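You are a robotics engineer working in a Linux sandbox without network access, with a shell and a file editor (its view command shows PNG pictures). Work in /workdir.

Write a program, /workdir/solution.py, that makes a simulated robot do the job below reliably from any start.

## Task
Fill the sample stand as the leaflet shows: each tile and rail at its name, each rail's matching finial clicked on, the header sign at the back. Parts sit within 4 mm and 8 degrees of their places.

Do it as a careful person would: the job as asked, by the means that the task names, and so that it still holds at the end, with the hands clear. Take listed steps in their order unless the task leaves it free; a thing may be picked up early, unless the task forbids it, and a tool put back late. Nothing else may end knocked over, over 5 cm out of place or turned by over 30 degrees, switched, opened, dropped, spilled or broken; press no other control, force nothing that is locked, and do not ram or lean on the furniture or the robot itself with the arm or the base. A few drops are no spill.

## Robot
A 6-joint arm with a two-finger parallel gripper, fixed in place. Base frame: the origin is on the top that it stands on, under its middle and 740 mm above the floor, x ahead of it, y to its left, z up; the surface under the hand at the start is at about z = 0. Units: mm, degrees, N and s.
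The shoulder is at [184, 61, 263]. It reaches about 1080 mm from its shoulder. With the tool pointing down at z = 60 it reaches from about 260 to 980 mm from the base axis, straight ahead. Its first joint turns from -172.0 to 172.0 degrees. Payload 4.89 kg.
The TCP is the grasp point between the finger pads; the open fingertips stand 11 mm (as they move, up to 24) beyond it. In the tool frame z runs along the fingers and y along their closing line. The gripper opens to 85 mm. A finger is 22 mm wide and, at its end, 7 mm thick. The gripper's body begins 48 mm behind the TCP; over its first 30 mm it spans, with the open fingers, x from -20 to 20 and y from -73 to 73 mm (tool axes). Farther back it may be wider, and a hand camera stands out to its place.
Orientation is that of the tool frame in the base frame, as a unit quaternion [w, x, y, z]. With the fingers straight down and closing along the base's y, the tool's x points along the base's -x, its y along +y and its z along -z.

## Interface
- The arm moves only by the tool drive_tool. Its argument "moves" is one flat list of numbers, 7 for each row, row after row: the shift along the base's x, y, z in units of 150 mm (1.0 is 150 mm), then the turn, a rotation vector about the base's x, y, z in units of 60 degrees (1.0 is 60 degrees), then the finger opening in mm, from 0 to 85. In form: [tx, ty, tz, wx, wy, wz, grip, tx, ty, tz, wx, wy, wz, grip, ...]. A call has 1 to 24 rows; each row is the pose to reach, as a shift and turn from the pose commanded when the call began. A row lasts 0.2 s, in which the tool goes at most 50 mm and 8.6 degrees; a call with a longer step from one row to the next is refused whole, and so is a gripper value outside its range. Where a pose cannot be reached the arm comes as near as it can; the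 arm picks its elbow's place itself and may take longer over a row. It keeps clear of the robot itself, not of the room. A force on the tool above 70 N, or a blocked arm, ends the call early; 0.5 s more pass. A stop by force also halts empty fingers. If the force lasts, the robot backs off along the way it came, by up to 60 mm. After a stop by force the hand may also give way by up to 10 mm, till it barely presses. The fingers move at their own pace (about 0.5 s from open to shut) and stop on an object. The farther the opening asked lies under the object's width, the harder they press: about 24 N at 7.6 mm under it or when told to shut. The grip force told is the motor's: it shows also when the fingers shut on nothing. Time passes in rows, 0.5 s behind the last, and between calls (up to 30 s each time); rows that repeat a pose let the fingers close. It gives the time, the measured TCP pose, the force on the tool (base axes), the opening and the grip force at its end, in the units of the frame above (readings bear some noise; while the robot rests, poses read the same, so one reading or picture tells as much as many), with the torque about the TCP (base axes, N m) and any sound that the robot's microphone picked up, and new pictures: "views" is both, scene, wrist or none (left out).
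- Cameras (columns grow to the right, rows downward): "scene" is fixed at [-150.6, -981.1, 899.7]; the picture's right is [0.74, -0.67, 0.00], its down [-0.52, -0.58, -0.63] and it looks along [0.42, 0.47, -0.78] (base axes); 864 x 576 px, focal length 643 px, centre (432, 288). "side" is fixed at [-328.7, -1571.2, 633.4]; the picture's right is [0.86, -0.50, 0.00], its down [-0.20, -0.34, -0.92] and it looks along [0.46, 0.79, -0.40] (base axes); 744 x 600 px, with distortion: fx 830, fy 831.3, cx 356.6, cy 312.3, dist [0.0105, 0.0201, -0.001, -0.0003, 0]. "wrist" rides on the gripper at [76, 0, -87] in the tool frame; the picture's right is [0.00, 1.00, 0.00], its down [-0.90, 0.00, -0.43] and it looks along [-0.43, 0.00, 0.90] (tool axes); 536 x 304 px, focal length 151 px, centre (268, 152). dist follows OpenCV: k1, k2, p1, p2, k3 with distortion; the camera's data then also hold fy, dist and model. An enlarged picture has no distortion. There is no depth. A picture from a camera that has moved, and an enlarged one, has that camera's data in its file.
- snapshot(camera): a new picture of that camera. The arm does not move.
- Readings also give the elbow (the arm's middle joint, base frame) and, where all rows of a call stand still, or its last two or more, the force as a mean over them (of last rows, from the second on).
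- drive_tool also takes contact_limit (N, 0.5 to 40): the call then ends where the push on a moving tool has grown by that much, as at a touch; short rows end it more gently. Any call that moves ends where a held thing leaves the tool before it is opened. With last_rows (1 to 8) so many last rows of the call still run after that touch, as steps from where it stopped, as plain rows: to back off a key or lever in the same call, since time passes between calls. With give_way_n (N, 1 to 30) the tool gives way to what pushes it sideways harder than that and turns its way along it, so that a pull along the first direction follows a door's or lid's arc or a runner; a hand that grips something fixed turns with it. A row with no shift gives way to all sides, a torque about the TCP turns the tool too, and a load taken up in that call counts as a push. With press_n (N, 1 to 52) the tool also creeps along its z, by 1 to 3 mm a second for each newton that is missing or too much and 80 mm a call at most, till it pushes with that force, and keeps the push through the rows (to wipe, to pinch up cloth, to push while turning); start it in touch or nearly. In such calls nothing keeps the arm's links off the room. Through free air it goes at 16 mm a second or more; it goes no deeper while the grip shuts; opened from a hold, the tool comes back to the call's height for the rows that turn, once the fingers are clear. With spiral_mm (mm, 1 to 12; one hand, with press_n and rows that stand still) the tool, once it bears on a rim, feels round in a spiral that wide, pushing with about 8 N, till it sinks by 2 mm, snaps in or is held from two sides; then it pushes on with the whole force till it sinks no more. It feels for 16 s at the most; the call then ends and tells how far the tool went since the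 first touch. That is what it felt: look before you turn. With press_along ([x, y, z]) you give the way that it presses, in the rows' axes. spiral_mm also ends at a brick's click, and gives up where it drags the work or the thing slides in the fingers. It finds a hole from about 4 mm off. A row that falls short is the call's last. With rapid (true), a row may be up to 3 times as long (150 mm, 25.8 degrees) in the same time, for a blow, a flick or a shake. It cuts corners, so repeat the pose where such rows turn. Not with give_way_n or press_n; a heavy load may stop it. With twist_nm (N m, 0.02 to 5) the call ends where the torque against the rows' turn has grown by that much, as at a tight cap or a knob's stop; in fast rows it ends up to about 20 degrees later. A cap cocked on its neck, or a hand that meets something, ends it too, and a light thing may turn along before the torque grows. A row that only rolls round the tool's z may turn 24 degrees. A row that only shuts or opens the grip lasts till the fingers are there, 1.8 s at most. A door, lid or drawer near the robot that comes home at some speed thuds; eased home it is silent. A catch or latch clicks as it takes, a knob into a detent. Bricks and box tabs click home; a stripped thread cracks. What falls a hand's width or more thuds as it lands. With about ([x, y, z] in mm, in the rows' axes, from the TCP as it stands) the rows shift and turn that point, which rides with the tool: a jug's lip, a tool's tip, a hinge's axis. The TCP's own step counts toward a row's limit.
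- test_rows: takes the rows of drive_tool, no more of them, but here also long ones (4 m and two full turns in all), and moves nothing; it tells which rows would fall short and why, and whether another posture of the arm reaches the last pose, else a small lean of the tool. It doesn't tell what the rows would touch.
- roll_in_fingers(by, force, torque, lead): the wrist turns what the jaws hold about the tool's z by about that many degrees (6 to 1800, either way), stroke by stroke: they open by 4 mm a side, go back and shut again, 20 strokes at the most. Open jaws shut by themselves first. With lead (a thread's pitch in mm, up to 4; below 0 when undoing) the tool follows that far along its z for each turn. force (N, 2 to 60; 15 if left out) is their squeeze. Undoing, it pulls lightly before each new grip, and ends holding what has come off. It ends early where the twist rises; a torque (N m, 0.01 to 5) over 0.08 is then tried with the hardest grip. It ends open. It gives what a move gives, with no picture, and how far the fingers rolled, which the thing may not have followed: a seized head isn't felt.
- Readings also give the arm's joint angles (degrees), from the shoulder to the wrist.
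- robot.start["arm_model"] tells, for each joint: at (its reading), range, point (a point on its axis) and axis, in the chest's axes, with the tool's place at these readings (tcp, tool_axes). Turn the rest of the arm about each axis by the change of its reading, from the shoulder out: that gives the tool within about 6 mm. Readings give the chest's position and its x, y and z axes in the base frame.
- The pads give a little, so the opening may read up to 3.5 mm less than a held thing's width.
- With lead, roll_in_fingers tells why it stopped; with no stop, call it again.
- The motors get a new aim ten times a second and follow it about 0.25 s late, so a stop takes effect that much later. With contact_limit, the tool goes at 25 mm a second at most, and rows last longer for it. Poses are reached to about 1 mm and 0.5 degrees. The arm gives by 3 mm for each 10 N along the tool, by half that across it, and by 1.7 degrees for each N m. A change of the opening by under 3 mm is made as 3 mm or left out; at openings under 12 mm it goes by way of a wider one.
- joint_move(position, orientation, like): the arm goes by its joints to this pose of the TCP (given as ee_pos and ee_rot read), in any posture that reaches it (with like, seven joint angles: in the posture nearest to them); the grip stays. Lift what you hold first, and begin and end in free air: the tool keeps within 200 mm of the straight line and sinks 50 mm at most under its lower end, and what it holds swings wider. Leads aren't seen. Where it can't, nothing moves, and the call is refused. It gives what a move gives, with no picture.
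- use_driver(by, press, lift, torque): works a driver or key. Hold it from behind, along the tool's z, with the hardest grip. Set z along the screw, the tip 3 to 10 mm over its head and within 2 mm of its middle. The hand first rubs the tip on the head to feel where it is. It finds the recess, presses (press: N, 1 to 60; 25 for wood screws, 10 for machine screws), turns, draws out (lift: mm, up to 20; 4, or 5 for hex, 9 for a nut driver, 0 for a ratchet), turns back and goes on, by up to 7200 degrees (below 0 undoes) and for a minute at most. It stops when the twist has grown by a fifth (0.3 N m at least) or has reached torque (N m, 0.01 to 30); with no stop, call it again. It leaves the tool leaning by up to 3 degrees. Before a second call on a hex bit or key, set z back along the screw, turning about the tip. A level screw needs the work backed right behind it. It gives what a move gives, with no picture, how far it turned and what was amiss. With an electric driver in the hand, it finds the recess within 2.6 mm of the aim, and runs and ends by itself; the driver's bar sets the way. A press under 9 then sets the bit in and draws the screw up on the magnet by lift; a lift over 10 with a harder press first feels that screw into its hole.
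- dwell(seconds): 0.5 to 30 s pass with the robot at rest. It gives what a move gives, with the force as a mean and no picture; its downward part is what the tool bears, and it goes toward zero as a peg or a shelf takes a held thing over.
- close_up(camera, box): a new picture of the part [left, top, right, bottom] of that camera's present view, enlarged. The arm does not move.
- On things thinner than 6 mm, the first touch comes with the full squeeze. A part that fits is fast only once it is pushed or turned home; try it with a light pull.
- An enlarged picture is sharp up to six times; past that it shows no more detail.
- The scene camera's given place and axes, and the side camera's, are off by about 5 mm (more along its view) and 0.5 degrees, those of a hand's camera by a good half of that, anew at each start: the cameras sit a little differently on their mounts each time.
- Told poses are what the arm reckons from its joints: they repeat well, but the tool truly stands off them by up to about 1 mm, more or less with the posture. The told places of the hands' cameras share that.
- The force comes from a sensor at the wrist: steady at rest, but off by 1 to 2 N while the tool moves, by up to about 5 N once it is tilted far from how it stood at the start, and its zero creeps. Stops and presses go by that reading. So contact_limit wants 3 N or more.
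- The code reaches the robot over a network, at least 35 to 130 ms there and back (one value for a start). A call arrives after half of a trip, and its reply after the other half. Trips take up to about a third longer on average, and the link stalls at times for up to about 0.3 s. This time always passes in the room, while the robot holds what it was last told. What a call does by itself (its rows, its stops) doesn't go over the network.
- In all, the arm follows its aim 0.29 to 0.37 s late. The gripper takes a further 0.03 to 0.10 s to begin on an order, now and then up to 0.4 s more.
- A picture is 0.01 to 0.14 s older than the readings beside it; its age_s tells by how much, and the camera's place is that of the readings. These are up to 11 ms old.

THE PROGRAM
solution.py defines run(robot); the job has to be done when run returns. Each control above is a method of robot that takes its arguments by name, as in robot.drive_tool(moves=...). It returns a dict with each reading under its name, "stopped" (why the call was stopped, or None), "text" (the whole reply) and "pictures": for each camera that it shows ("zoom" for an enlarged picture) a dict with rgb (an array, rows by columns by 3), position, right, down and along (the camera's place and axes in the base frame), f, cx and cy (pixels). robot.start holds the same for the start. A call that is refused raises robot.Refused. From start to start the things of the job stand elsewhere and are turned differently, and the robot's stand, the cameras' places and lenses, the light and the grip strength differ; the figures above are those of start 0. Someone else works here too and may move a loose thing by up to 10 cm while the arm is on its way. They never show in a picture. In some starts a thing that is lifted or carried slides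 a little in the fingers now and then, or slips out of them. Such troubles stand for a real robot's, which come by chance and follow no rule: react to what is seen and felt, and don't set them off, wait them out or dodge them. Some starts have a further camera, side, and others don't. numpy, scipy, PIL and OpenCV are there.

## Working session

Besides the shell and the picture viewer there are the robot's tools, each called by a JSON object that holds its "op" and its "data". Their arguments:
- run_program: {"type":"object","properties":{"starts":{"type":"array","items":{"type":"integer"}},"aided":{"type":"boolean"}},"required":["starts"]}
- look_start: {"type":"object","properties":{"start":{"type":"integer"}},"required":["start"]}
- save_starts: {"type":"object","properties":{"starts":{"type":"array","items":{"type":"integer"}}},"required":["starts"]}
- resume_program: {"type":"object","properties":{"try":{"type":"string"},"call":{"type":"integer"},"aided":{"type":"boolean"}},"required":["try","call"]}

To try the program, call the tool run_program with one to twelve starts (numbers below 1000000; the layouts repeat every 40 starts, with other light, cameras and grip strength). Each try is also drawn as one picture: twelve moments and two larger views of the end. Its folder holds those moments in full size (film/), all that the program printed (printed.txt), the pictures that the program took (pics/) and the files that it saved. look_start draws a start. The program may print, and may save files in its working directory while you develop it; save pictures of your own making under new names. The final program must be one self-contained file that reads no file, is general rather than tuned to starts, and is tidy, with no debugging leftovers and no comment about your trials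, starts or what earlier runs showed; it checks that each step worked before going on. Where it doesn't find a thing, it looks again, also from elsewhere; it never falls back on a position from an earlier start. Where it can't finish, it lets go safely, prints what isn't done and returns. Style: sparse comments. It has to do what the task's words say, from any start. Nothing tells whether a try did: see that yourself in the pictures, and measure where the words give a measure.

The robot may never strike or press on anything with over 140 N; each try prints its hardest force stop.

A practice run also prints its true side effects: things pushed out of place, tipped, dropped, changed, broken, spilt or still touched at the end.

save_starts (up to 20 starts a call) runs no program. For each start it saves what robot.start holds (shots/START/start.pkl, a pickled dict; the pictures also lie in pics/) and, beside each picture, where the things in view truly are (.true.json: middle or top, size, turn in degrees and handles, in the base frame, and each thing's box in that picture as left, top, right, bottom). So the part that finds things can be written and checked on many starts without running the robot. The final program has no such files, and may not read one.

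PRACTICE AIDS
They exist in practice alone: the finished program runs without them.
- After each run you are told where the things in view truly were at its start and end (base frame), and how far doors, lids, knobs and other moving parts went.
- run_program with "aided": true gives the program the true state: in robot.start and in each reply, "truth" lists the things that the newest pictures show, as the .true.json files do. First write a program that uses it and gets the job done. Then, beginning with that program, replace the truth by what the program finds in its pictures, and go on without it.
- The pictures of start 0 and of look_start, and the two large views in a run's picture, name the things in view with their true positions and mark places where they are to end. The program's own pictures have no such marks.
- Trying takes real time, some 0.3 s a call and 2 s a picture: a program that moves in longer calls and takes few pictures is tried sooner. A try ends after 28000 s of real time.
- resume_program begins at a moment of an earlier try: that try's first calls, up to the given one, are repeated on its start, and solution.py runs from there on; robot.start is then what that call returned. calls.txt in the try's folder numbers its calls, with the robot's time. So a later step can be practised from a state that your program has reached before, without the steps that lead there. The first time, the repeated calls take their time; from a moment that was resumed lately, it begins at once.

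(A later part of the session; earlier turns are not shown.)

```bash
cd /workdir; cat > dev/odd.py <<'EOF'
import sys,re,glob,numpy as np
for d in sorted(glob.glob(f'/workdir/runs/{int(sys.argv[1]):03d}_*')):
    print('=====',d.split('/')[-1])
    for l in open(d+'/trace.txt'):
        l=l.rstrip(); show=False
        m=re.search(r'fit (\S+) (.*) v\[.*?\] ([\d.]+) d\[(.*?)\] \[(.*?)\]',l)
        if m:
            dd=np.array(m[4].split(),float); rr=np.array(m[5].split(),float); s=float(m[3])
            if m[1]=='sight' and (s<.62 or abs(dd).max()>2.5 or abs(rr).max()>2): show=True
            if m[1] in('fetch','is_seated','calibrate','take_stock','<genexpr>','aim_scene') and s<.6: show=True
        elif 'FEEL' in l or 'located' in l and 'False' in l or 'left the tool' in l or 'calibrated False' in l: show=True
        if show: print(l[:int(sys.argv[2]) if len(sys.argv)>2 else 170])
EOF
python3 dev/odd.py 10 260
```

```text
===== 010_start40
[145] FEEL [ 320.3 -414.7  110.1] [-0.27  0.81  3.37] mean force: [-0.27, 0.81, 3.37] | joints allow a turn about the tool's z of: [160.0, -190.0] | the tool went since the first touch: [0.0, -0.1, -14.1] | stopped in row 2: it sank and bears again, or is held
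[385]  fit fetch nickel finial v[72] 0.56 d[ 0.25 -0.6  -0.02] [0. 0. 0.]
[396]  fit sight nickel finial v[73, 74] 0.34 d[-0.05 -4.29  1.01] [ 0.42 -0.02 -0.  ]
[396]  fit sight nickel finial v[73, 74] 0.52 d[ 0.12 -1.04  5.98] [1.95 0.05 0.  ]
[398]  fit sight nickel finial v[75, 76] 0.56 d[-0.02 -0.09 -0.17] [-0.3  -0.02 -0.  ]
[398]  fit sight nickel finial v[75, 76] 0.67 d[-0.15  1.81  2.94] [-0.91 -0.17  0.  ]
===== 010_start41
[27] located leaflet False [ 487.85 -560.83    0.13] yaw -161.9 up [ 0.11 -0.01]
[50] located leaflet False [565.09 -57.84  -0.01] yaw 19.9 up [-0.01 -0.  ]
[190] FEEL [ 572.2 -301.1  110.1] [0.41 0.41 5.91] mean force: [0.41, 0.41, 5.91] | joints allow a turn about the tool's z of: [210.0, -130.0] | the tool went since the first touch: [-3.6, 3.5, 0.2] | stopped in row 2: it sank and bears again, or is held from 
[310]  fit sight copper rail v[63, 64] 0.61 d[0.09 0.17 2.61] [ 0.79 -0.01 -0.  ]
===== 010_start54
[27] located leaflet False [ 352.62 -729.76   -0.09] yaw 59.0 up [-0.07  0.3 ]
[130] FEEL [ 571.5 -360.2  156.8] [-4.06  0.47  4.77] mean force: [-4.06, 0.47, 4.77] | joints allow a turn about the tool's z of: [220.0, -120.0] | the tool went since the first touch: [-3.4, 0.0, -6.3] | stopped in row 2: it sank and bears again, or is held 
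[160] FEEL [ 504.  -304.3  110.2] [-0.82  0.64  6.05] mean force: [-0.82, 0.64, 6.05] | joints allow a turn about the tool's z of: [220.0, -120.0] | the tool went since the first touch: [-1.6, -0.4, 0.3] | stopped in row 2: it sank and bears again, or is held 
[306]  fit sight copper rail v[57, 58] 0.67 d[-0.22 -1.26  2.62] [ 0.17 -0.   -0.  ]
[326]  fit sight brass rail v[61, 62] 0.83 d[-0.17 -1.29  2.56] [ 0.27 -0.08 -0.  ]
===== 010_start65
[27] located leaflet False [668.95 131.8   -0.16] yaw 180.0 up [0.06 0.09]
[51] located leaflet False [665.62 131.79  -0.13] yaw -180.0 up [-0.02  0.07]
[64] located leaflet False [621.29 131.86  -0.04] yaw 180.0 up [-0. -0.]
[108] calibrated False [ 508.18 -311.59   -0.11] yaw -180.0 up [0.05 0.05] white [0. 0. 0.]
[183]  fit sight header sign v[44, 45] 0.85 d[ 0.7   0.7  -3.71] [0.62 0.16 0.21]
[266]  fit sight cream tile v[62, 63] 0.85 d[ 0.33  0.2  -3.48] [ 0.04 -0.11 -0.03]
[371]   stop: stopped in row 8: the held thing left the tool; the commanded pose is now the measured one [ 377.1 -280.3  135.2] F [ 0.  -0.9 -0.9] o 0.0
brass rail: the arm stopped on its way: stopped in row 8: the held thing left the tool; the commanded pose is now the measured one
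Not done: the arm stopped on its way: stopped in row 8: the held thing left the tool; the commanded pose is now the measured one
===== 010_start74
[27] located leaflet False [ 552.15 -485.52   -0.23] yaw 161.1 up [ 0.   -0.02]
[224] FEEL [ 504.3 -161.7   86. ] [-0.13  0.41  6.32] mean force: [-0.13, 0.41, 6.32] | joints allow a turn about the tool's z of: [210.0, -140.0] | the tool went since the first touch: [-1.9, -0.4, -0.1]
[282] FEEL [ 642.  -159.2   86.8] [-1.1   0.17  6.16] mean force: [-1.1, 0.17, 6.16] | joints allow a turn about the tool's z of: [200.0, -140.0] | the tool went since the first touch: [-2.9, 0.3, 0.8] | stopped in row 2: it sank and bears again, or is held fr
[385]  fit sight nickel finial v[69, 70] 0.43 d[ 1.14 -0.53  0.25] [-0.74 -1.31  0.  ]
[385]  fit sight nickel finial v[69, 70] 0.77 d[-1.64  1.19  5.18] [ 0.06 -0.08  0.  ]
===== 010_start75
[350]  fit sight nickel finial v[64, 65] 0.80 d[0.8  0.62 4.28] [ 0.02 -0.02 -0.  ]
```

```bash
cd /workdir; ls; wc -l src/*.py dev/*; cat src/a_geometry.py
```

```text
dev
pics
runs
shots
solution.py
src
start0
  399 src/a_geometry.py
  242 src/b_vision.py
  125 src/c_arm.py
  281 src/d_bench.py
  208 src/e_job.py
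   49 dev/base.py
   24 dev/base2.py
    2 dev/build.sh
   15 dev/e1.py
   17 dev/e2.py
   29 dev/e3.py
   22 dev/e4.py
   75 dev/hooks.py
   24 dev/lib.py
   28 dev/m2.py
   90 dev/measure.py
   12 dev/odd.py
    8 dev/show.py
   23 dev/t_fit.py
   17 dev/t_fit2.py
   22 dev/t_fit3.py
   18 dev/t_fit4.py
    9 dev/t_leaf.py
   23 dev/t_leaf2.py
    7 dev/t_leaf3.py
   10 dev/t_scan.py
   25 dev/t_spot.py
   19 dev/util.py
 1823 total
"""Fill the sample stand: header sign, tiles, rails, then finials, in the leaflet's order.

Things are found by fitting their edges in the pictures. Poses are 4 x 4 matrices; mm, degrees, N.
"""
import functools
import heapq
import itertools

import cv2
import numpy as np
from scipy.optimize import linear_sum_assignment
from scipy.spatial.transform import Rotation

UP = np.array([0., 0., 1.])


class Trouble(Exception):
    """A step did not work."""


# ---------------------------------------------------------------- poses

def frame(place=(0, 0, 0), turn=(0, 0, 0)):
    pose = np.eye(4)
    pose[:3, :3] = Rotation.from_rotvec(turn, degrees=True).as_matrix()
    pose[:3, 3] = place
    return pose


def flat(x, y, yaw, z=0):
    return frame((x, y, z), (0, 0, yaw))


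def hand(place, heading, lean=0):
    """Tool pose: fingers down, camera behind them as seen along heading, tips leaned forward."""
    return frame(place, (0, 0, heading)) @ frame(turn=(0, 180 - lean, 0))


def inv(pose):
    return np.linalg.inv(pose)


def apply(pose, points):
    return np.asarray(points, float) @ pose[:3, :3].T + pose[:3, 3]


def raised(pose, height):
    return frame((0, 0, height)) @ pose


def backed(pose, distance):
    return pose @ frame((0, 0, -distance))


def turn_of(pose):
    return Rotation.from_matrix(pose[:3, :3]).as_rotvec(degrees=True)


def yaw_of(pose):
    return np.degrees(np.arctan2(pose[1, 0], pose[0, 0]))


def wrap(angle):
    return (angle + 180) % 360 - 180


def norm(v):
    return np.linalg.norm(v, axis=-1)


def unit(v):
    return v / np.maximum(norm(v), 1e-9)[..., None]


def angle(a, b):
    return np.degrees(np.arccos(np.clip(unit(a) @ unit(b), -1, 1)))


def swing(a, b):
    """The least turn that takes direction a to direction b."""
    return unit(np.cross(a, b)) * angle(a, b)


def blend(a, b, share):
    pose = frame(turn=share * turn_of(b @ inv(a))) @ a
    pose[:3, 3] = a[:3, 3] + share * (b - a)[:3, 3]
    return pose


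def subdivide(path, step, turn):
    """The path after its first pose, in pieces of at most step mm and turn degrees."""
    poses = []
    for a, b in zip(path, path[1:]):
        count = int(max(norm((b - a)[:3, 3]) / step, norm(turn_of(b @ inv(a))) / turn)) + 1
        poses += [blend(a, b, (i + 1) / count) for i in range(count)]
    return poses


def grid(*axes):
    return np.stack(np.meshgrid(*axes, indexing='ij'), -1).reshape(-1, len(axes)).astype(float)


# ---------------------------------------------------------------- shapes

def line(a, b, step=5.):
    """Edge samples: rows of point and tangent."""
    a, b = np.array(a, float), np.array(b, float)
    count = max(3, int(norm(b - a) / step))
    share = (np.arange(count)[:, None] + 1) / (count + 1)
    return np.hstack([a + share * (b - a), np.tile(unit(b - a), (count, 1))])


def rectangle(x0, x1, y0, y1, z, step=5.):
    corners = [(x0, y0, z), (x1, y0, z), (x1, y1, z), (x0, y1, z)]
    return np.vstack([line(corners[i - 1], corners[i], step) for i in range(4)])


def circle(centre, radius, count=24, axis=UP):
    a = unit(np.cross(axis, [1, 0, 0] if abs(axis[0]) < .8 else [0, 1, 0]))
    b = np.cross(axis, a)
    t = np.linspace(0, 2 * np.pi, count, endpoint=False)[:, None]
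    return np.hstack([centre + radius * (np.cos(t) * a + np.sin(t) * b), np.cos(t) * b - np.sin(t) * a])


def box(x0, x1, y0, y1, z0, z1, rounding=0):
    """A solid: middle, half sizes, and a radius that is added all round."""
    return [(x0 + x1) / 2, (y0 + y1) / 2, (z0 + z1) / 2,
            abs(x1 - x0) / 2, abs(y1 - y0) / 2, abs(z1 - z0) / 2, rounding]


def shaded(points, eye, solids):
    """Which points the solids hide from the eye."""
    half = solids[:, 3:6] + .85 * solids[:, 6:] - .3
    ray = eye - points
    ray = np.where(abs(ray) < 1e-6, 1e-6, ray)[:, None]
    offset = solids[:, :3] - points[:, None]
    a, b = (offset - half) / ray, (offset + half) / ray
    enter, leave = np.minimum(a, b).max(2), np.maximum(a, b).min(2)
    return ((leave > np.maximum(enter, 0)) & (enter < 1)).any(1)


def gap(points, solids):
    """Each point's distance from the solids; below 0 inside."""
    out = abs(points[:, None] - solids[:, :3]) - solids[:, 3:6]
    return (norm(np.maximum(out, 0)) + np.minimum(out.max(2), 0) - solids[:, 6]).min(1)


def bounds(solids):
    half = solids[:, 3:6] + solids[:, 6:]
    return (solids[:, :3] - half).min(0), (solids[:, :3] + half).max(0)


def patch(colour, xs, ys, z):
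    points = grid(xs, ys, [z])
    return np.hstack([points, np.tile(colour, (len(points), 1))])


WOOD, PAPER, TABLE = (200, 150, 80), (205, 200, 190), (140, 140, 135)
FOAM, FELT, SHADE = (82, 80, 88), (55, 80, 60), (120, 115, 105)


def table_round(x, y):
    xs, ys = np.linspace(-x, x, 8), np.linspace(-y, y, 6)
    return [patch(TABLE, xs, [-y - 16, y + 16], 0), patch(TABLE, [-x - 14, x + 14], ys, 0)]


class Block:
    """Boxes with fixed edges, and coloured patches to spot them by."""

    def __init__(self, solids, lines=(), patches=()):
        self.solids = np.array(solids, float)
        self.lines = np.vstack(lines) if lines else np.zeros((0, 6))
        self.patches = np.vstack(patches) if patches else None
        self.middle = np.zeros(3)

    def edges(self, eye):
        return self.lines[~shaded(self.lines[:, :3], eye, self.solids)]


class Plate:
    """A tile or the sign: x across, y through, z up from the middle of its foot; the top corners are round."""

    def __init__(self, width, thickness, height, corner, bevel):
        self.width, self.thickness, self.height, self.bevel = width, thickness, height, bevel
        self.middle = np.array([0, 0, height / 2])
        self.solids = np.array([box(-width / 2, width / 2, -thickness / 2, thickness / 2, 0, height)])
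        self.core = grid(np.linspace(-.4, .4, 6) * width, [0], np.linspace(.1, .9, 7) * height)
        self.corners = [(self.middle + [x * (width / 2 - r), 0, z * (height / 2 - r)], r)
                        for x, z, r in ((1, 1, corner), (-1, 1, corner), (-1, -1, bevel), (1, -1, bevel))]
        rim = []
        for i, (centre, r) in enumerate(self.corners):
            for t in np.radians(90 * i + np.array([15, 45, 75, 90])):
                out = np.array([np.cos(t), 0, np.sin(t)])
                rim.append([*centre + (r - bevel) * out, *out])
            following, next_r = self.corners[(i + 1) % 4]
            rim += [[*p[:3], *out] for p in line(rim[-1][:3], following + (next_r - bevel) * out, 3.5)]
        self.rim, self.out = np.hsplit(np.array(rim), 2)

    def edges(self, eye):
        """The outline: where the line of sight grazes the rounded borders of the two faces."""
        found = []
        across = np.array([0., 1., 0.])
        reach = (self.thickness / 2 - self.bevel) * across
        for side in (-1, 1):
            spine = self.rim + side * reach
            sight = eye - spine
            wall, face = (sight * self.out).sum(1), side * sight[:, 1]
            grazed = (wall > self.bevel) != (face > self.bevel)
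            bulge = unit(abs(face)[:, None] * self.out + side * abs(wall)[:, None] * across)
            found.append(np.hstack([spine + self.bevel * bulge, np.cross(self.out, across)])[grazed])
        for (centre, r), sign in itertools.product(self.corners, (-1, 1)):
            sight = (eye - centre)[[0, 2]]
            t = np.arctan2(sight[1], sight[0]) + sign * np.arccos(min(1, r / norm(sight)))
            out = np.array([np.cos(t), 0, np.sin(t)])
            if (out * (centre - self.middle) >= 0).all():
                found.append(line(centre + r * out - reach, centre + r * out + reach, .7))
        return np.vstack(found)


class Turned:
    """A rail or finial: drums (radius, from z, to z) and perhaps a ball (radius, z) on one axis."""

    def __init__(self, drums, ball, solids):
        self.drums, self.ball, self.solids = drums, ball, np.array(solids, float)
        self.height = ball[0] + ball[1] if ball else drums[-1][2]
        self.thickness = 2 * (ball or drums[0])[0]
        self.middle = np.array([0, 0, ball[1] if ball else drums[0][2] / 2])
        if ball:
            self.core = self.middle + grid(*[np.linspace(-6, 6, 4)] * 3)
        else:
            self.core = grid([-4, 4], [-4, 4], np.linspace(5, 75, 10))

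    def inside(self, points):
        radius, z = norm(points[..., :2]), points[..., 2]
        within = norm(points - self.middle) < self.ball[0] - .15 if self.ball else np.zeros(z.shape, bool)
        for r, z0, z1 in self.drums:
            within |= (radius < r - .15) & (z > z0 + .15) & (z < z1 - .15)
        return within

    def edges(self, eye):
        found = []
        for r, z0, z1 in self.drums:
            found += [circle((0, 0, z), r, int(8 + 2 * r)) for z in (z0, z1)]
            if z1 - z0 > 5 and norm(eye[:2]) > r:
                for sign in (-1, 1):
                    t = np.arctan2(eye[1], eye[0]) + sign * np.arccos(r / norm(eye[:2]))
                    x, y = r * np.cos(t), r * np.sin(t)
                    found.append(line((x, y, z0), (x, y, z1), 3))
        if self.ball:
            r, sight = self.ball[0], eye - self.middle
            sine = r / norm(sight)
            found.append(circle(self.middle + unit(sight) * r * sine, r * np.sqrt(1 - sine ** 2), 48, unit(sight)))
        found = np.vstack(found)
        steps = np.array([0, 1, 2, 3.5, 5, 7, 10, 13, 17, 21, 26])[:, None, None]
        return found[~self.inside(found[:, :3] + steps * unit(eye - found[:, :3])).any(0)]


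TILE = Plate(54, 8, 72, 8, 1.1)
SIGN = Plate(180, 5, 75, 8, .8)
RAIL = Turned([(10, 0, 80), (4, 80, 89.3)], None,
              [box(0, 0, 0, 0, 10, 70, 10), box(-8, 8, -8, 8, 0, 80), box(0, 0, 0, 0, 80, 86, 4)])
BALL = Turned([], (13.5, 18.5), [box(0, 0, 0, 0, 18.5, 18.5, 13.5)])
FINIAL = Turned([(12, .3, 3.6)], (13.5, 18.5), [box(0, 0, 0, 0, 18.5, 18.5, 13.5), box(-9, 9, -9, 9, 2, 2, 2)])

# Sockets: where a part's foot rests, in its holder's frame (x along, y to the back), and their depth.
SIGN_SEAT = (-55, 60, 74)
TILE_SEATS = [(x, y, z) for y, z in ((4, 34), (-51, 10)) for x in (15, -55, -125)]
RAIL_SEATS = [(115, y, 10) for y in (54, 0, -54)]
SIGN_BERTH = (0, 100, 11)
TILE_BERTHS = [(x, y, 11) for x in (-48, 48) for y in (-75, -15, 45)]
RAIL_BERTHS = [(x, 50, 11) for x in (-55, 0, 55)]
FINIAL_SEAT = (0, 0, 80)
DEPTH = {SIGN: 16, TILE: 16, RAIL: 24, FINIAL: 10}
PINCH = {SIGN: 63, TILE: 62, RAIL: 66, FINIAL: 18.5}

# In the order of the leaflet's steps, which is also that of the seats.
ENAMELS = {'yellow': (200, 150, 25), 'black': (28, 28, 30), 'green': (45, 95, 60),
           'cream': (205, 190, 150), 'red': (150, 35, 35), 'blue': (50, 75, 125)}
METALS = {'nickel': (130, 128, 122), 'copper': (150, 75, 45), 'brass': (150, 115, 35)}

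STAND = Block(
    [box(-165, 55, -85, -30, 0, 26), box(-165, 55, -30, 25, 0, 50),
     box(-165, 55, 25, 85, 0, 90), box(55, 165, -85, 85, 0, 34)],
    [line((-165, -85, 26), (55, -85, 26), 8), line((-165, -85, 26), (-165, -30, 26)),
     line((-165, -30, 50), (55, -30, 50), 8), line((-165, -30, 50), (-165, 25, 50)),
     line((55, -30, 50), (55, 25, 50)), rectangle(-165, 55, 25, 85, 90, 8),
     line((55, -85, 34), (165, -85, 34)), line((165, -85, 34), (165, 85, 34)),
     line((55, 85, 34), (165, 85, 34)), rectangle(-145.6, 35.6, 56.9, 63.1, 90)]
    + [rectangle(x - 27.6, x + 27.6, y - 4.6, y + 4.6, z + 16) for x, y, z in TILE_SEATS]
    + [circle((x, y, 34), 10.4) for x, y, _ in RAIL_SEATS],
    [patch(WOOD, np.linspace(-155, 45, 7), [36, 76], 90), patch(WOOD, [136, 156], np.linspace(-75, 75, 6), 34),
     patch(WOOD, [75, 100], [-76, -27, 27], 34), patch(PAPER, np.linspace(-150, 40, 8), [-72], 26),
     patch(PAPER, np.linspace(-150, 40, 8), [-17], 50), patch(WOOD, np.linspace(-150, 40, 5), [-38], 26)]
    + table_round(165, 85))

TILE_BOARD = Block(
    [box(-110, 110, -130, 130, 0, 9), box(-100, 100, -100, 120, 0, 27)],
    [rectangle(-110, 110, -130, 130, 8.8, 8), rectangle(-100, 100, -100, 120, 27, 8)],
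    [patch(FOAM, [-92, 0, 92], np.linspace(-90, 110, 7), 27), patch(FOAM, [-48, 48], [-92, -45, 15, 75], 27),
     patch(FELT, np.linspace(-95, 95, 12), [-116], 9)] + table_round(110, 130))

RAIL_BOARD = Block(
    [box(-95, 95, -95, 95, 0, 9), box(-85, 85, 20, 80, 0, 29)],
    [rectangle(-95, 95, -95, 95, 8.8, 7), rectangle(-85, 85, 20, 80, 29)]
    + [circle((x, y, 29), 11, 16) for x, y, _ in RAIL_BERTHS],
    [patch(FELT, np.linspace(-80, 80, 6), [-80, -50, -20, 5], 9),
     patch(FOAM, [-77, -28, 28, 77], [29, 50, 71], 29)] + table_round(95, 95))

HOLDERS = STAND, TILE_BOARD, RAIL_BOARD

# The leaflet's frame lies under the middle of its lower edge; the sheet leans back. Behind it is out of bounds.
SHEET = frame((0, 0, 5.5), (60, 0, 0))
SHEET_CORNERS = apply(SHEET, [(-210, 0, 0), (210, 0, 0), (210, 300, 0), (-210, 300, 0)])
LEAFLET = Block(
    [box(-210, 210, .57 * z + 7, 193, 0, z + 15) for z in range(0, 265, 15)] + [box(-600, 600, 200, 260, 0, 900)],
    [line(SHEET_CORNERS[i - 1], SHEET_CORNERS[i], 10) for i in range(4)],
    [np.hstack([apply(SHEET, p[:, :3]), p[:, 3:]]) for p in (
        patch(PAPER, np.linspace(-195, 195, 9), [15, 140, 288], 0), patch(PAPER, [-198, 198], [50, 100, 190, 240], 0),
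        patch(SHADE, np.linspace(-195, 195, 9), [-18, 318], 0), patch(SHADE, [-228, 228], np.linspace(20, 280, 7), 0))])

ARM_AXIS = np.array([60., 0.])
ROBOT = Block([box(-110, 160, -205, 140, 62, 102), box(60, 60, 0, 0, 160, 280, 70),
               box(-85, -85, -160, -160, 100, 900, 40), box(-70, 100, -110, 80, 0, 62)])


def fingertip(opening):
    """How far the fingertips stand beyond the TCP."""
    return np.sqrt(57.5 ** 2 - (opening / 2 - 5.5) ** 2) - 33.3


def gripper(opening):
    """The hand's solids in the tool frame; the camera comes last."""
    h, tip = opening / 2, fingertip(opening)
    solids = []
    for s in (-1, 1):
        solids += [box(-11, 11, s * h, s * (h + 7.5), tip - 38, tip),
                   box(-8, 8, s * (h + 7), s * (h + 14), tip - 38, tip - 6),
                   box(-17, 17, s * (h + 1), s * (h + 22), tip - 50, tip - 37),
                   box(-17, 17, s * (h + 1), s * (h + 33), tip - 60, tip - 44),
                   box(-18, 18, s * (.6 * h + 1), s * (.6 * h + 47), tip - 73, tip - 58),
                   box(-20, 20, s * 4, s * (63 + .25 * h), -98, tip - 71)]
    return np.array(solids + [box(-20, 20, -30, 30, -80, -50), box(-40, 40, -42, 42, -200, -72),
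                              box(-52, 52, -52, 52, -300, -200), box(-62, -30, -20, 20, -122, -74),
                              box(40, 96, -16, 16, -125, -82)])


def skin(solids):
    """Points on the solids' faces, closest together on the small ones."""
    points = []
    for solid in solids:
        half = solid[3:6] + solid[6]
        step = np.clip(np.sort(half)[1] / 2, 4, 12)
        lattice = grid(*[np.linspace(-1, 1, int(np.ceil(2 * h / step)) + 1) for h in half])
        points.append(solid[:3] + half * lattice[abs(lattice).max(1) == 1])
    return np.vstack(points)


@functools.cache
def hand_skin(opening):
    return skin(gripper(opening))


class Thing:
    """Something with a pose; it rides along with its holder, if it has one."""

    def __init__(self, name, shape, local=None, holder=None):
        self.name, self.shape, self.local, self.holder = name, shape, local, holder

    @property
    def pose(self):
        return self.holder.pose @ self.local if self.holder else self.local

    @pose.setter
    def pose(self, pose):
        self.local = inv(self.holder.pose) @ pose if self.holder else pose

    @property
    def middle(self):
        return apply(self.pose, self.shape.middle)

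    @property
    def corners(self):
        points = self.shape.lines[:, :3] if isinstance(self.shape, Block) else np.array(bounds(self.shape.solids))
        return apply(self.pose, grid(*zip(points.min(0), points.max(0))))

    def attach(self, holder):
        pose, self.holder = self.pose, holder
        self.pose = pose


def clearance(points, things, most=25.):
    """The least distance of the points from the things and the table, counted up to most."""
    least = min(most, points[:, 2].min())
    for thing in things:
        low, high = bounds(thing.shape.solids)
        local, reach = apply(inv(thing.pose), points), max(least, 0)
        near = local[((local > low - reach) & (local < high + reach)).all(1)]
        least = gap(near, thing.shape.solids).min(initial=least)
    return least
```

```bash
cd /workdir; cat src/b_vision.py src/c_arm.py
```

```text
# ---------------------------------------------------------------- vision

class View:
    """A picture and the camera that took it. mount holds that camera's calibrated correction."""

    def __init__(self, picture, told, mount, tool, opening):
        self.told, self.mount, self.tool, self.opening = told, mount, tool, opening
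        self.f, self.centre = picture['f'], np.array([picture['cx'], picture['cy']]) - .5
        self.rgb = cv2.GaussianBlur(np.asarray(picture['rgb'], np.float32), (0, 0), .7)
        self.size = np.array(self.rgb.shape[1::-1])

    @property
    def pose(self):
        return self.told @ self.mount.pose

    @property
    def eye(self):
        return self.pose[:3, 3]

    def project(self, points):
        local = apply(inv(self.pose), points)
        return self.centre + self.f * local[..., :2] / np.maximum(local[..., 2:], 1e-3)

    def within(self, pixels, margin=3):
        return ((pixels > margin) & (pixels < self.size - 1 - margin)).all(-1)

    def sample(self, pixels, image=None):
        image = self.rgb if image is None else image
        where = np.clip(pixels, -9, 9999).astype(np.float32).reshape(-1, 2)
        count = len(where)
        where = np.vstack([where, np.zeros((1024 - count % 1024, 2), np.float32)]).reshape(-1, 1024, 2)
        values = cv2.remap(image, where, None, cv2.INTER_LINEAR, borderMode=cv2.BORDER_REPLICATE)
        return values.reshape(-1, 3)[:count].reshape(*pixels.shape[:-1], 3)

    def sees(self, points, others=()):
        seen = self.within(self.project(points), 4)
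        hand_solids = gripper(self.opening)
        if norm(self.eye - self.tool[:3, 3]) < 150:
            hand_solids = hand_solids[:-1]
        for pose, solids in [(self.tool, hand_solids)] + [(t.pose, t.shape.solids) for t in others]:
            back = inv(pose)
            seen[seen] = ~shaded(apply(back, points[seen]), apply(back, self.eye), solids)
        return seen


class Trace:
    """A thing's expected edges in one view, with the picture's contrast across each of them."""

    def __init__(self, shape, pose, view, others=()):
        edges = shape.edges(apply(inv(pose), view.eye))
        points, tangents = apply(pose, edges[:, :3]), edges[:, 3:] @ pose[:3, :3].T
        keep = view.sees(points, others) & (norm(np.cross(tangents, unit(points - view.eye))) > .15)
        self.view, self.points, tangents = view, points[keep], tangents[keep]
        self.pixels = view.project(self.points)
        self.along = unit(view.project(self.points + .1 * tangents) - self.pixels)
        self.across = self.along[:, ::-1] * [1, -1]
        moved = [view.project(self.points + .1 * axis) - self.pixels for axis in np.eye(3)]
        self.rate = np.stack([(m * self.across).sum(1) * 10 for m in moved], 1)
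        self.scale = norm(self.rate)

    def jacobian(self, axes):
        """Pixels across the edge for each mm and degree that the points move about the frame axes."""
        lever = np.radians(np.cross(self.points - axes[:3, 3], self.rate))
        return np.hstack([self.rate @ axes[:3, :3], lever @ axes[:3, :3]])

    def contrast(self, reach):
        """Offsets in half pixels up to reach, and the strength of an edge (0 to 1) at each."""
        offsets = np.arange(-2 * reach - 1, 2 * reach + 2) / 2
        lines = self.pixels[:, None] + offsets[:, None] * self.across[:, None]
        colours = sum(self.view.sample(lines + k * self.along[:, None]) for k in (-2, -.7, .7, 2)) / 4
        slope = norm(colours[:, 2:] - colours[:, :-2]) / (colours.mean((1, 2))[:, None] + 30)
        return offsets[1:-1], slope / (slope + .08)

    def nearest(self, width):
        """Each edge's offset to the likeliest contrast peak within about width pixels, and its strength."""
        offsets, strength = self.contrast(int(2 * np.max(width, initial=1)) + 2)
        left, middle, right = strength[:, :-2], strength[:, 1:-1], strength[:, 2:]
        peaks = middle * (middle >= left) * (middle > right)
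        best = np.argmax(peaks * np.exp(-.5 * (offsets[1:-1] / width[:, None]) ** 2), 1)
        rows = np.arange(len(best))
        a, b, c = left[rows, best], middle[rows, best], right[rows, best]
        shift = np.clip((a - c) / np.minimum(a - 2 * b + c, -1e-6) / 4, -.25, .25)
        return offsets[1:-1][best] + shift, peaks[rows, best]

    def hits(self):
        tolerance = np.maximum(.7, .3 * self.scale)
        offset, strength = self.nearest(1.5 * tolerance)
        return (abs(offset) < tolerance) & (strength > .25)


def hits(thing, views, others=()):
    """Which of the thing's expected edges the pictures show."""
    others = [other for other in others if other is not thing]
    traces = [Trace(thing.shape, thing.pose, view, others) for view in views]
    return np.concatenate([trace.hits() for trace in traces if len(trace.points)] + [np.zeros(0, bool)])


def support(thing, views, others=()):
    shown = hits(thing, views, others)
    return shown.sum() / (len(shown) + 4)


def coverage(block, view, others):
    """Like support, but low where little of the block is in view."""
    shown = hits(block, [view], others)
    return shown.sum() / max(len(shown), .4 * len(block.shape.lines))


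def best_jump(traces, jacobians, spread, random):
    """The change of pose, within about twice spread, that lays most edges on contrast."""
    jacobian = np.vstack(jacobians) * spread
    reach = int(min(2.5 * norm(jacobian).max() + 4, 70))
    strength = np.vstack([trace.contrast(reach)[1] for trace in traces]).astype(np.float32)
    strength -= cv2.blur(strength, (25, 1))
    rows = np.arange(len(strength))[::1 + len(strength) // 400]
    best, typical = np.zeros(len(spread)), np.median(norm(jacobian))
    for size in (1, .4, .15, .06):
        soft = cv2.GaussianBlur(strength, (0, 0), max(.5, .35 * size * typical), sigmaY=.01)
        trials = best + size * random.normal(size=(2500, len(spread)))
        trials[0] = best
        cells = np.clip(np.rint(2 * (trials @ jacobian[rows].T + reach)), 0, 4 * reach).astype(int)
        best = trials[np.argmax(soft[rows, cells].mean(1) - .002 * (trials ** 2).sum(1))]
    return best * spread


def fit(thing, views, spread, others=(), axes=None, mount_spread=None, jumps=1):
    """Move the thing's pose onto the pictures' edges, and return its support.

    spread is the doubt in mm and degrees about axes (default: its own axes at its middle).
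    With mount_spread the camera's mount is calibrated along with it.
    """
    others = [other for other in others if other is not thing]
    axes = thing.pose @ frame(thing.shape.middle) if axes is None else axes
    mount = views[0].mount
    first_pose, first_mount = thing.pose, mount.pose
    spread = np.maximum(np.r_[spread, np.zeros(6) if mount_spread is None else mount_spread], 1e-4)
    change, random = np.zeros(12), np.random.default_rng(0)
    for width in [None] * jumps + [3, 2, 1.4, 1, 1]:
        traces = [t for t in (Trace(thing.shape, thing.pose, view, others) for view in views) if len(t.points)]
        if sum(len(trace.points) for trace in traces) < 12:
            return 0.
        jacobians = [np.hstack([t.jacobian(axes @ frame(change[:3])), -t.jacobian(t.view.pose)]) for t in traces]
        if width is None:
            change += best_jump(traces, jacobians, spread / (3 if change.any() else 1), random)
        else:
            normal, pull = np.diag(spread ** -2), -change / spread ** 2
            for trace, jacobian in zip(traces, jacobians):
                noise = np.hypot(.35, .12 * trace.scale)
                offset, strength = trace.nearest(2 * width * noise)
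                weight = strength / (2 * noise) ** 2 / (1 + (offset / (width * noise)) ** 2) ** 1.5
                normal += jacobian.T @ (weight[:, None] * jacobian)
                pull += jacobian.T @ (weight * offset)
            change += np.linalg.solve(normal, pull)
        thing.pose = axes @ frame(change[:3], change[3:6]) @ inv(axes) @ first_pose
        if mount_spread is not None:
            mount.pose = first_mount @ frame(change[6:9], change[9:])
    return support(thing, views, others)


def tones(rgb):
    """Brightness and two hues, on a log scale so that a colour cast only shifts them."""
    r, g, b = np.moveaxis(np.log(np.asarray(rgb, np.float32) + 8), -1, 0)
    return np.stack([(r + g + b) / 5, 2 * (r - g), 1.5 * (g - b)], -1)


def likeness(shape, places, view, blur):
    """How well the view's colours correlate with the shape's patches at each place (x, y, yaw)."""
    scale = view.f / norm(view.eye - [*places[:, :2].mean(0), 0])
    image = cv2.GaussianBlur(tones(view.rgb), (0, 0), max(.5, blur * scale))
    wanted = tones(shape.patches[:, 3:])
    wanted -= wanted.mean(0)
    scores = np.zeros(len(places))
    for yaw in np.unique(places[:, 2]):
        rows = np.flatnonzero(places[:, 2] == yaw)
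        points = apply(flat(0, 0, yaw), shape.patches[:, :3]) + places[rows, None] * [1, 1, 0]
        pixels = view.project(points)
        seen = view.within(pixels)[..., None]
        found = view.sample(pixels, image)
        found = (found - (found * seen).sum(1, keepdims=True) / (seen.sum(1, keepdims=True) + 1e-6)) * seen
        energy = (found ** 2).sum((1, 2)) + .02 * len(wanted)
        scores[rows] = (found * wanted).sum((1, 2)) / np.sqrt(energy * (wanted ** 2).sum())
    return scores


def peaks(places, scores, count, apart):
    """The best places that differ by more than apart in some coordinate."""
    found, scores = [], scores.copy()
    while len(found) < count and scores.max(initial=-9) > -9:
        best = np.argmax(scores)
        found.append((places[best], scores[best]))
        offset = places - places[best]
        offset[:, 2] = wrap(offset[:, 2])
        scores[(abs(offset) <= apart).all(1)] = -9
    return found


def spot(shape, views, centre, radius, count, others=()):
    """The likeliest poses of a block within radius of centre, where none of the others stands."""
    def score(places, blur):
        return sum(np.maximum(likeness(shape, places, view, blur), 0) ** 2 for view in views)

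    steps = np.arange(-radius, radius + 1, 16)
    spots = grid(centre[0] + steps, centre[1] + steps, [5])
    spots = spots[norm(spots[:, :2] - centre[:2]) <= radius]
    for other in others:
        spots = spots[gap(apply(inv(other.pose), spots), other.shape.solids) > (15 if shape is LEAFLET else 65)]
    places = np.vstack([spots * [1, 1, 0] + [0, 0, yaw] for yaw in range(0, 360, 10)])
    found = []
    for place, _ in peaks(places, score(places, 6), count + 2, (50, 50, 30)):
        near = place + grid(np.arange(-20, 21, 4), np.arange(-20, 21, 4), np.arange(-10, 11, 2))
        scores = score(near, 3)
        found.append((scores.max(), flat(*near[np.argmax(scores)])))
    return [pose for _, pose in sorted(found, key=lambda item: -item[0])[:count]]


def roundness(view, centres, radius):
    """How much the view looks like a metal ball at each centre: an outline, calm around it, a glint within."""
    sight = unit(centres - view.eye)
    a = unit(np.cross(sight, view.pose[:3, 1]))
    middle = view.project(centres)
    u, v = (view.project(centres + radius * axis) - middle for axis in (a, np.cross(sight, a)))
    t = np.linspace(0, 2 * np.pi, 20, endpoint=False)[:, None]
    spokes = np.cos(t) * u[:, None] + np.sin(t) * v[:, None]
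    inner, outer, far = (view.sample(middle[:, None] + k * spokes) for k in (.8, 1.15, 1.5))

    def contrast(p, q, half=.12):
        step = norm(p - q) / ((p + q).mean(-1) / 2 + 30)
        return step / (step + half)

    size = int(np.median(norm(u))) | 1
    around = cv2.dilate(cv2.erode(view.rgb, np.ones((size, 1))), np.ones((size, 1)))
    around = np.maximum(around, cv2.dilate(cv2.erode(view.rgb, np.ones((1, size))), np.ones((1, size))))
    glint = cv2.dilate(contrast(view.rgb, around, .8), np.ones((size, size)))
    return (contrast(inner, outer) - contrast(outer, far)).mean(1) + .4 * view.sample(middle, cv2.merge([glint] * 3))[:, 0]


def colour(thing, views, others):
    """The thing's tones, or None where no view shows enough of it."""
    points = apply(thing.pose, thing.shape.core)
    others = [other for other in others if other is not thing]
    found = np.vstack([tones(view.sample(view.project(points)))[view.sees(points, others)] for view in views])
    return np.median(found, 0) if len(found) > 8 else None


# ---------------------------------------------------------------- arm

def camera_pose(picture):
    pose = frame(picture['position'])
    axes = np.array([picture['right'], picture['down'], picture['along']]).T
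    pose[:3, :3] = Rotation.from_matrix(axes).as_matrix()
    return pose


def lean_of(tool):
    return swing(-UP, tool[:3, 2])


def wrist_of(tool):
    """Where the wrist lies, seen from above and from the arm's first axis."""
    return tool[:2, 3] - 280 * tool[:2, 2] - ARM_AXIS


def roll_of(tool):
    """About what the last joint reads at this pose."""
    wrist = wrist_of(tool)
    shoulder = np.degrees(np.arctan2(wrist[1], wrist[0]) - np.arcsin(134 / max(norm(wrist), 134)))
    return wrap(shoulder - yaw_of(frame(turn=-lean_of(tool)) @ tool) - 180)


def strain(tool):
    """A cost for poses that lean, wind the wrist far or lie at the borders of the reach."""
    radius = norm(wrist_of(tool))
    return norm(lean_of(tool)) + abs(roll_of(tool)) / 15 + .6 * max(0, 300 - radius, radius - 950)


def route(start, goal, height):
    """Poses that lead up to the height, across and down, round the robot and within the wrist's range."""
    ends = np.array([[*pose[:3, 3], *lean_of(pose), roll_of(pose)] for pose in (start, goal)])
    nearest = min(330, *norm(ends[:, :2] - ARM_AXIS))
    path = []
    for x, y, z, *lean, roll in np.linspace(*ends, 9):
        out = [x, y] - ARM_AXIS
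        place = (*ARM_AXIS + unit(out) * max(norm(out), nearest), max(height, z))
        pose = frame(place, lean) @ hand((0, 0, 0), 0)
        path.append(pose @ flat(0, 0, roll - roll_of(pose)))
    return path + [goal]


class Arm:
    """The robot's controls. pose is the measured tool pose and aim the commanded one, which rows count from."""

    def __init__(self, robot):
        self.robot, self.sounds = robot, []
        self.read(robot.start)
        self.aim, self.moves, self.grip = self.pose.copy(), 1, min(self.opening, 85.)
        self.cameras = {name: robot.start['pictures'][name] for name in ('wrist', 'scene')}
        self.mounts = {name: Thing(name, None, np.eye(4)) for name in self.cameras}
        self.lens = inv(self.pose) @ camera_pose(self.cameras['wrist'])

    def read(self, reply):
        self.pose = frame(reply['ee_pos'], Rotation.from_quat(np.roll(reply['ee_rot'], -1)).as_rotvec(degrees=True))
        self.opening, self.stopped = reply['opening'], reply.get('stopped')
        self.force = np.array(reply.get('mean force', reply['force']), float)
        if reply.get('heard'):
            self.sounds.append(str(reply['heard']))

    def rows(self, poses):
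        rows, last = [], np.zeros(3)
        for pose in poses:
            turn = turn_of(pose @ inv(self.aim))
            last = min(turn, turn - 360 * unit(turn), key=lambda option: norm(option - last))
            rows += [*(pose - self.aim)[:3, 3] / 150, *last / 60, self.grip]
        return [float(value) for value in rows]

    def reaches(self, path):
        try:
            return 'would fall short' not in self.robot.test_rows(moves=self.rows(path))
        except self.robot.Refused:
            return False

    def move(self, path, step=35., touch=None, rest=1):
        """Follow the path, with touch only as far as a push of so many N. False if the arm stopped on the way."""
        poses = subdivide([self.aim] + path, step if touch is None else 4.5, 6.5 if touch is None else 2)
        poses += poses[-1:] * rest
        options = {} if touch is None else {'contact_limit': touch}
        calls = -(-len(poses) // 24)
        for piece in np.array_split(np.array(poses), calls):
            self.read(self.robot.drive_tool(moves=self.rows(piece), **options))
            if self.stopped:
                self.aim, self.moves = self.pose.copy(), 0
                return False
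            self.aim = piece[-1]
        if norm(self.force) < 4:
            self.moves = min(self.moves + 1, 6)
            self.aim = blend(self.aim, self.pose, 1 / self.moves)
        return True

    def feel(self, down):
        """From a touch on a rim, feel round for the opening and sink into it."""
        self.read(self.robot.drive_tool(moves=self.rows([self.aim] * 2), press_n=8, spiral_mm=3,
                                        press_along=[float(value) for value in down]))
        self.aim, self.moves = self.pose.copy(), 0

    def set_grip(self, opening):
        self.grip = float(np.clip(opening, 0, 85))
        self.read(self.robot.drive_tool(moves=self.rows([self.aim] * 2)))

    def view(self, picture, camera):
        told = camera_pose(picture)
        if camera == 'wrist':
            told[:3, 3] = self.pose[:3, 3] + told[:3, :3] @ self.lens[:3, :3].T @ self.lens[:3, 3]
            self.pose[:3, :3] = told[:3, :3] @ self.lens[:3, :3].T
        return View(picture, told, self.mounts[camera], self.pose.copy(), self.opening)

    def look(self, points, camera='wrist', margin=8):
        """A new picture, enlarged as far as it still shows the points and margin mm around them."""
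        whole = self.cameras[camera]
        told = self.pose @ self.lens if camera == 'wrist' else camera_pose(whole)
        local = apply(inv(told @ self.mounts[camera].pose), np.reshape(points, (-1, 3)))
        depth = np.maximum(local[:, 2:], 20)
        size, centre = np.array(whole['rgb'].shape[1::-1]), np.array([whole['cx'], whole['cy']])
        low = np.clip((centre + whole['f'] * (local[:, :2] - margin) / depth).min(0), 0, size)
        high = np.clip((centre + whole['f'] * (local[:, :2] + margin) / depth).max(0), 0, size)
        half = size / 2 * np.clip(((high - low) / size).max(), 1 / 6, .99)
        middle = np.clip((low + high) / 2, half, size - half)
        reply = self.robot.close_up(camera=camera, box=[float(v) for v in (*middle - half, *middle + half)])
        return self.view(reply['pictures']['zoom'], camera)
```

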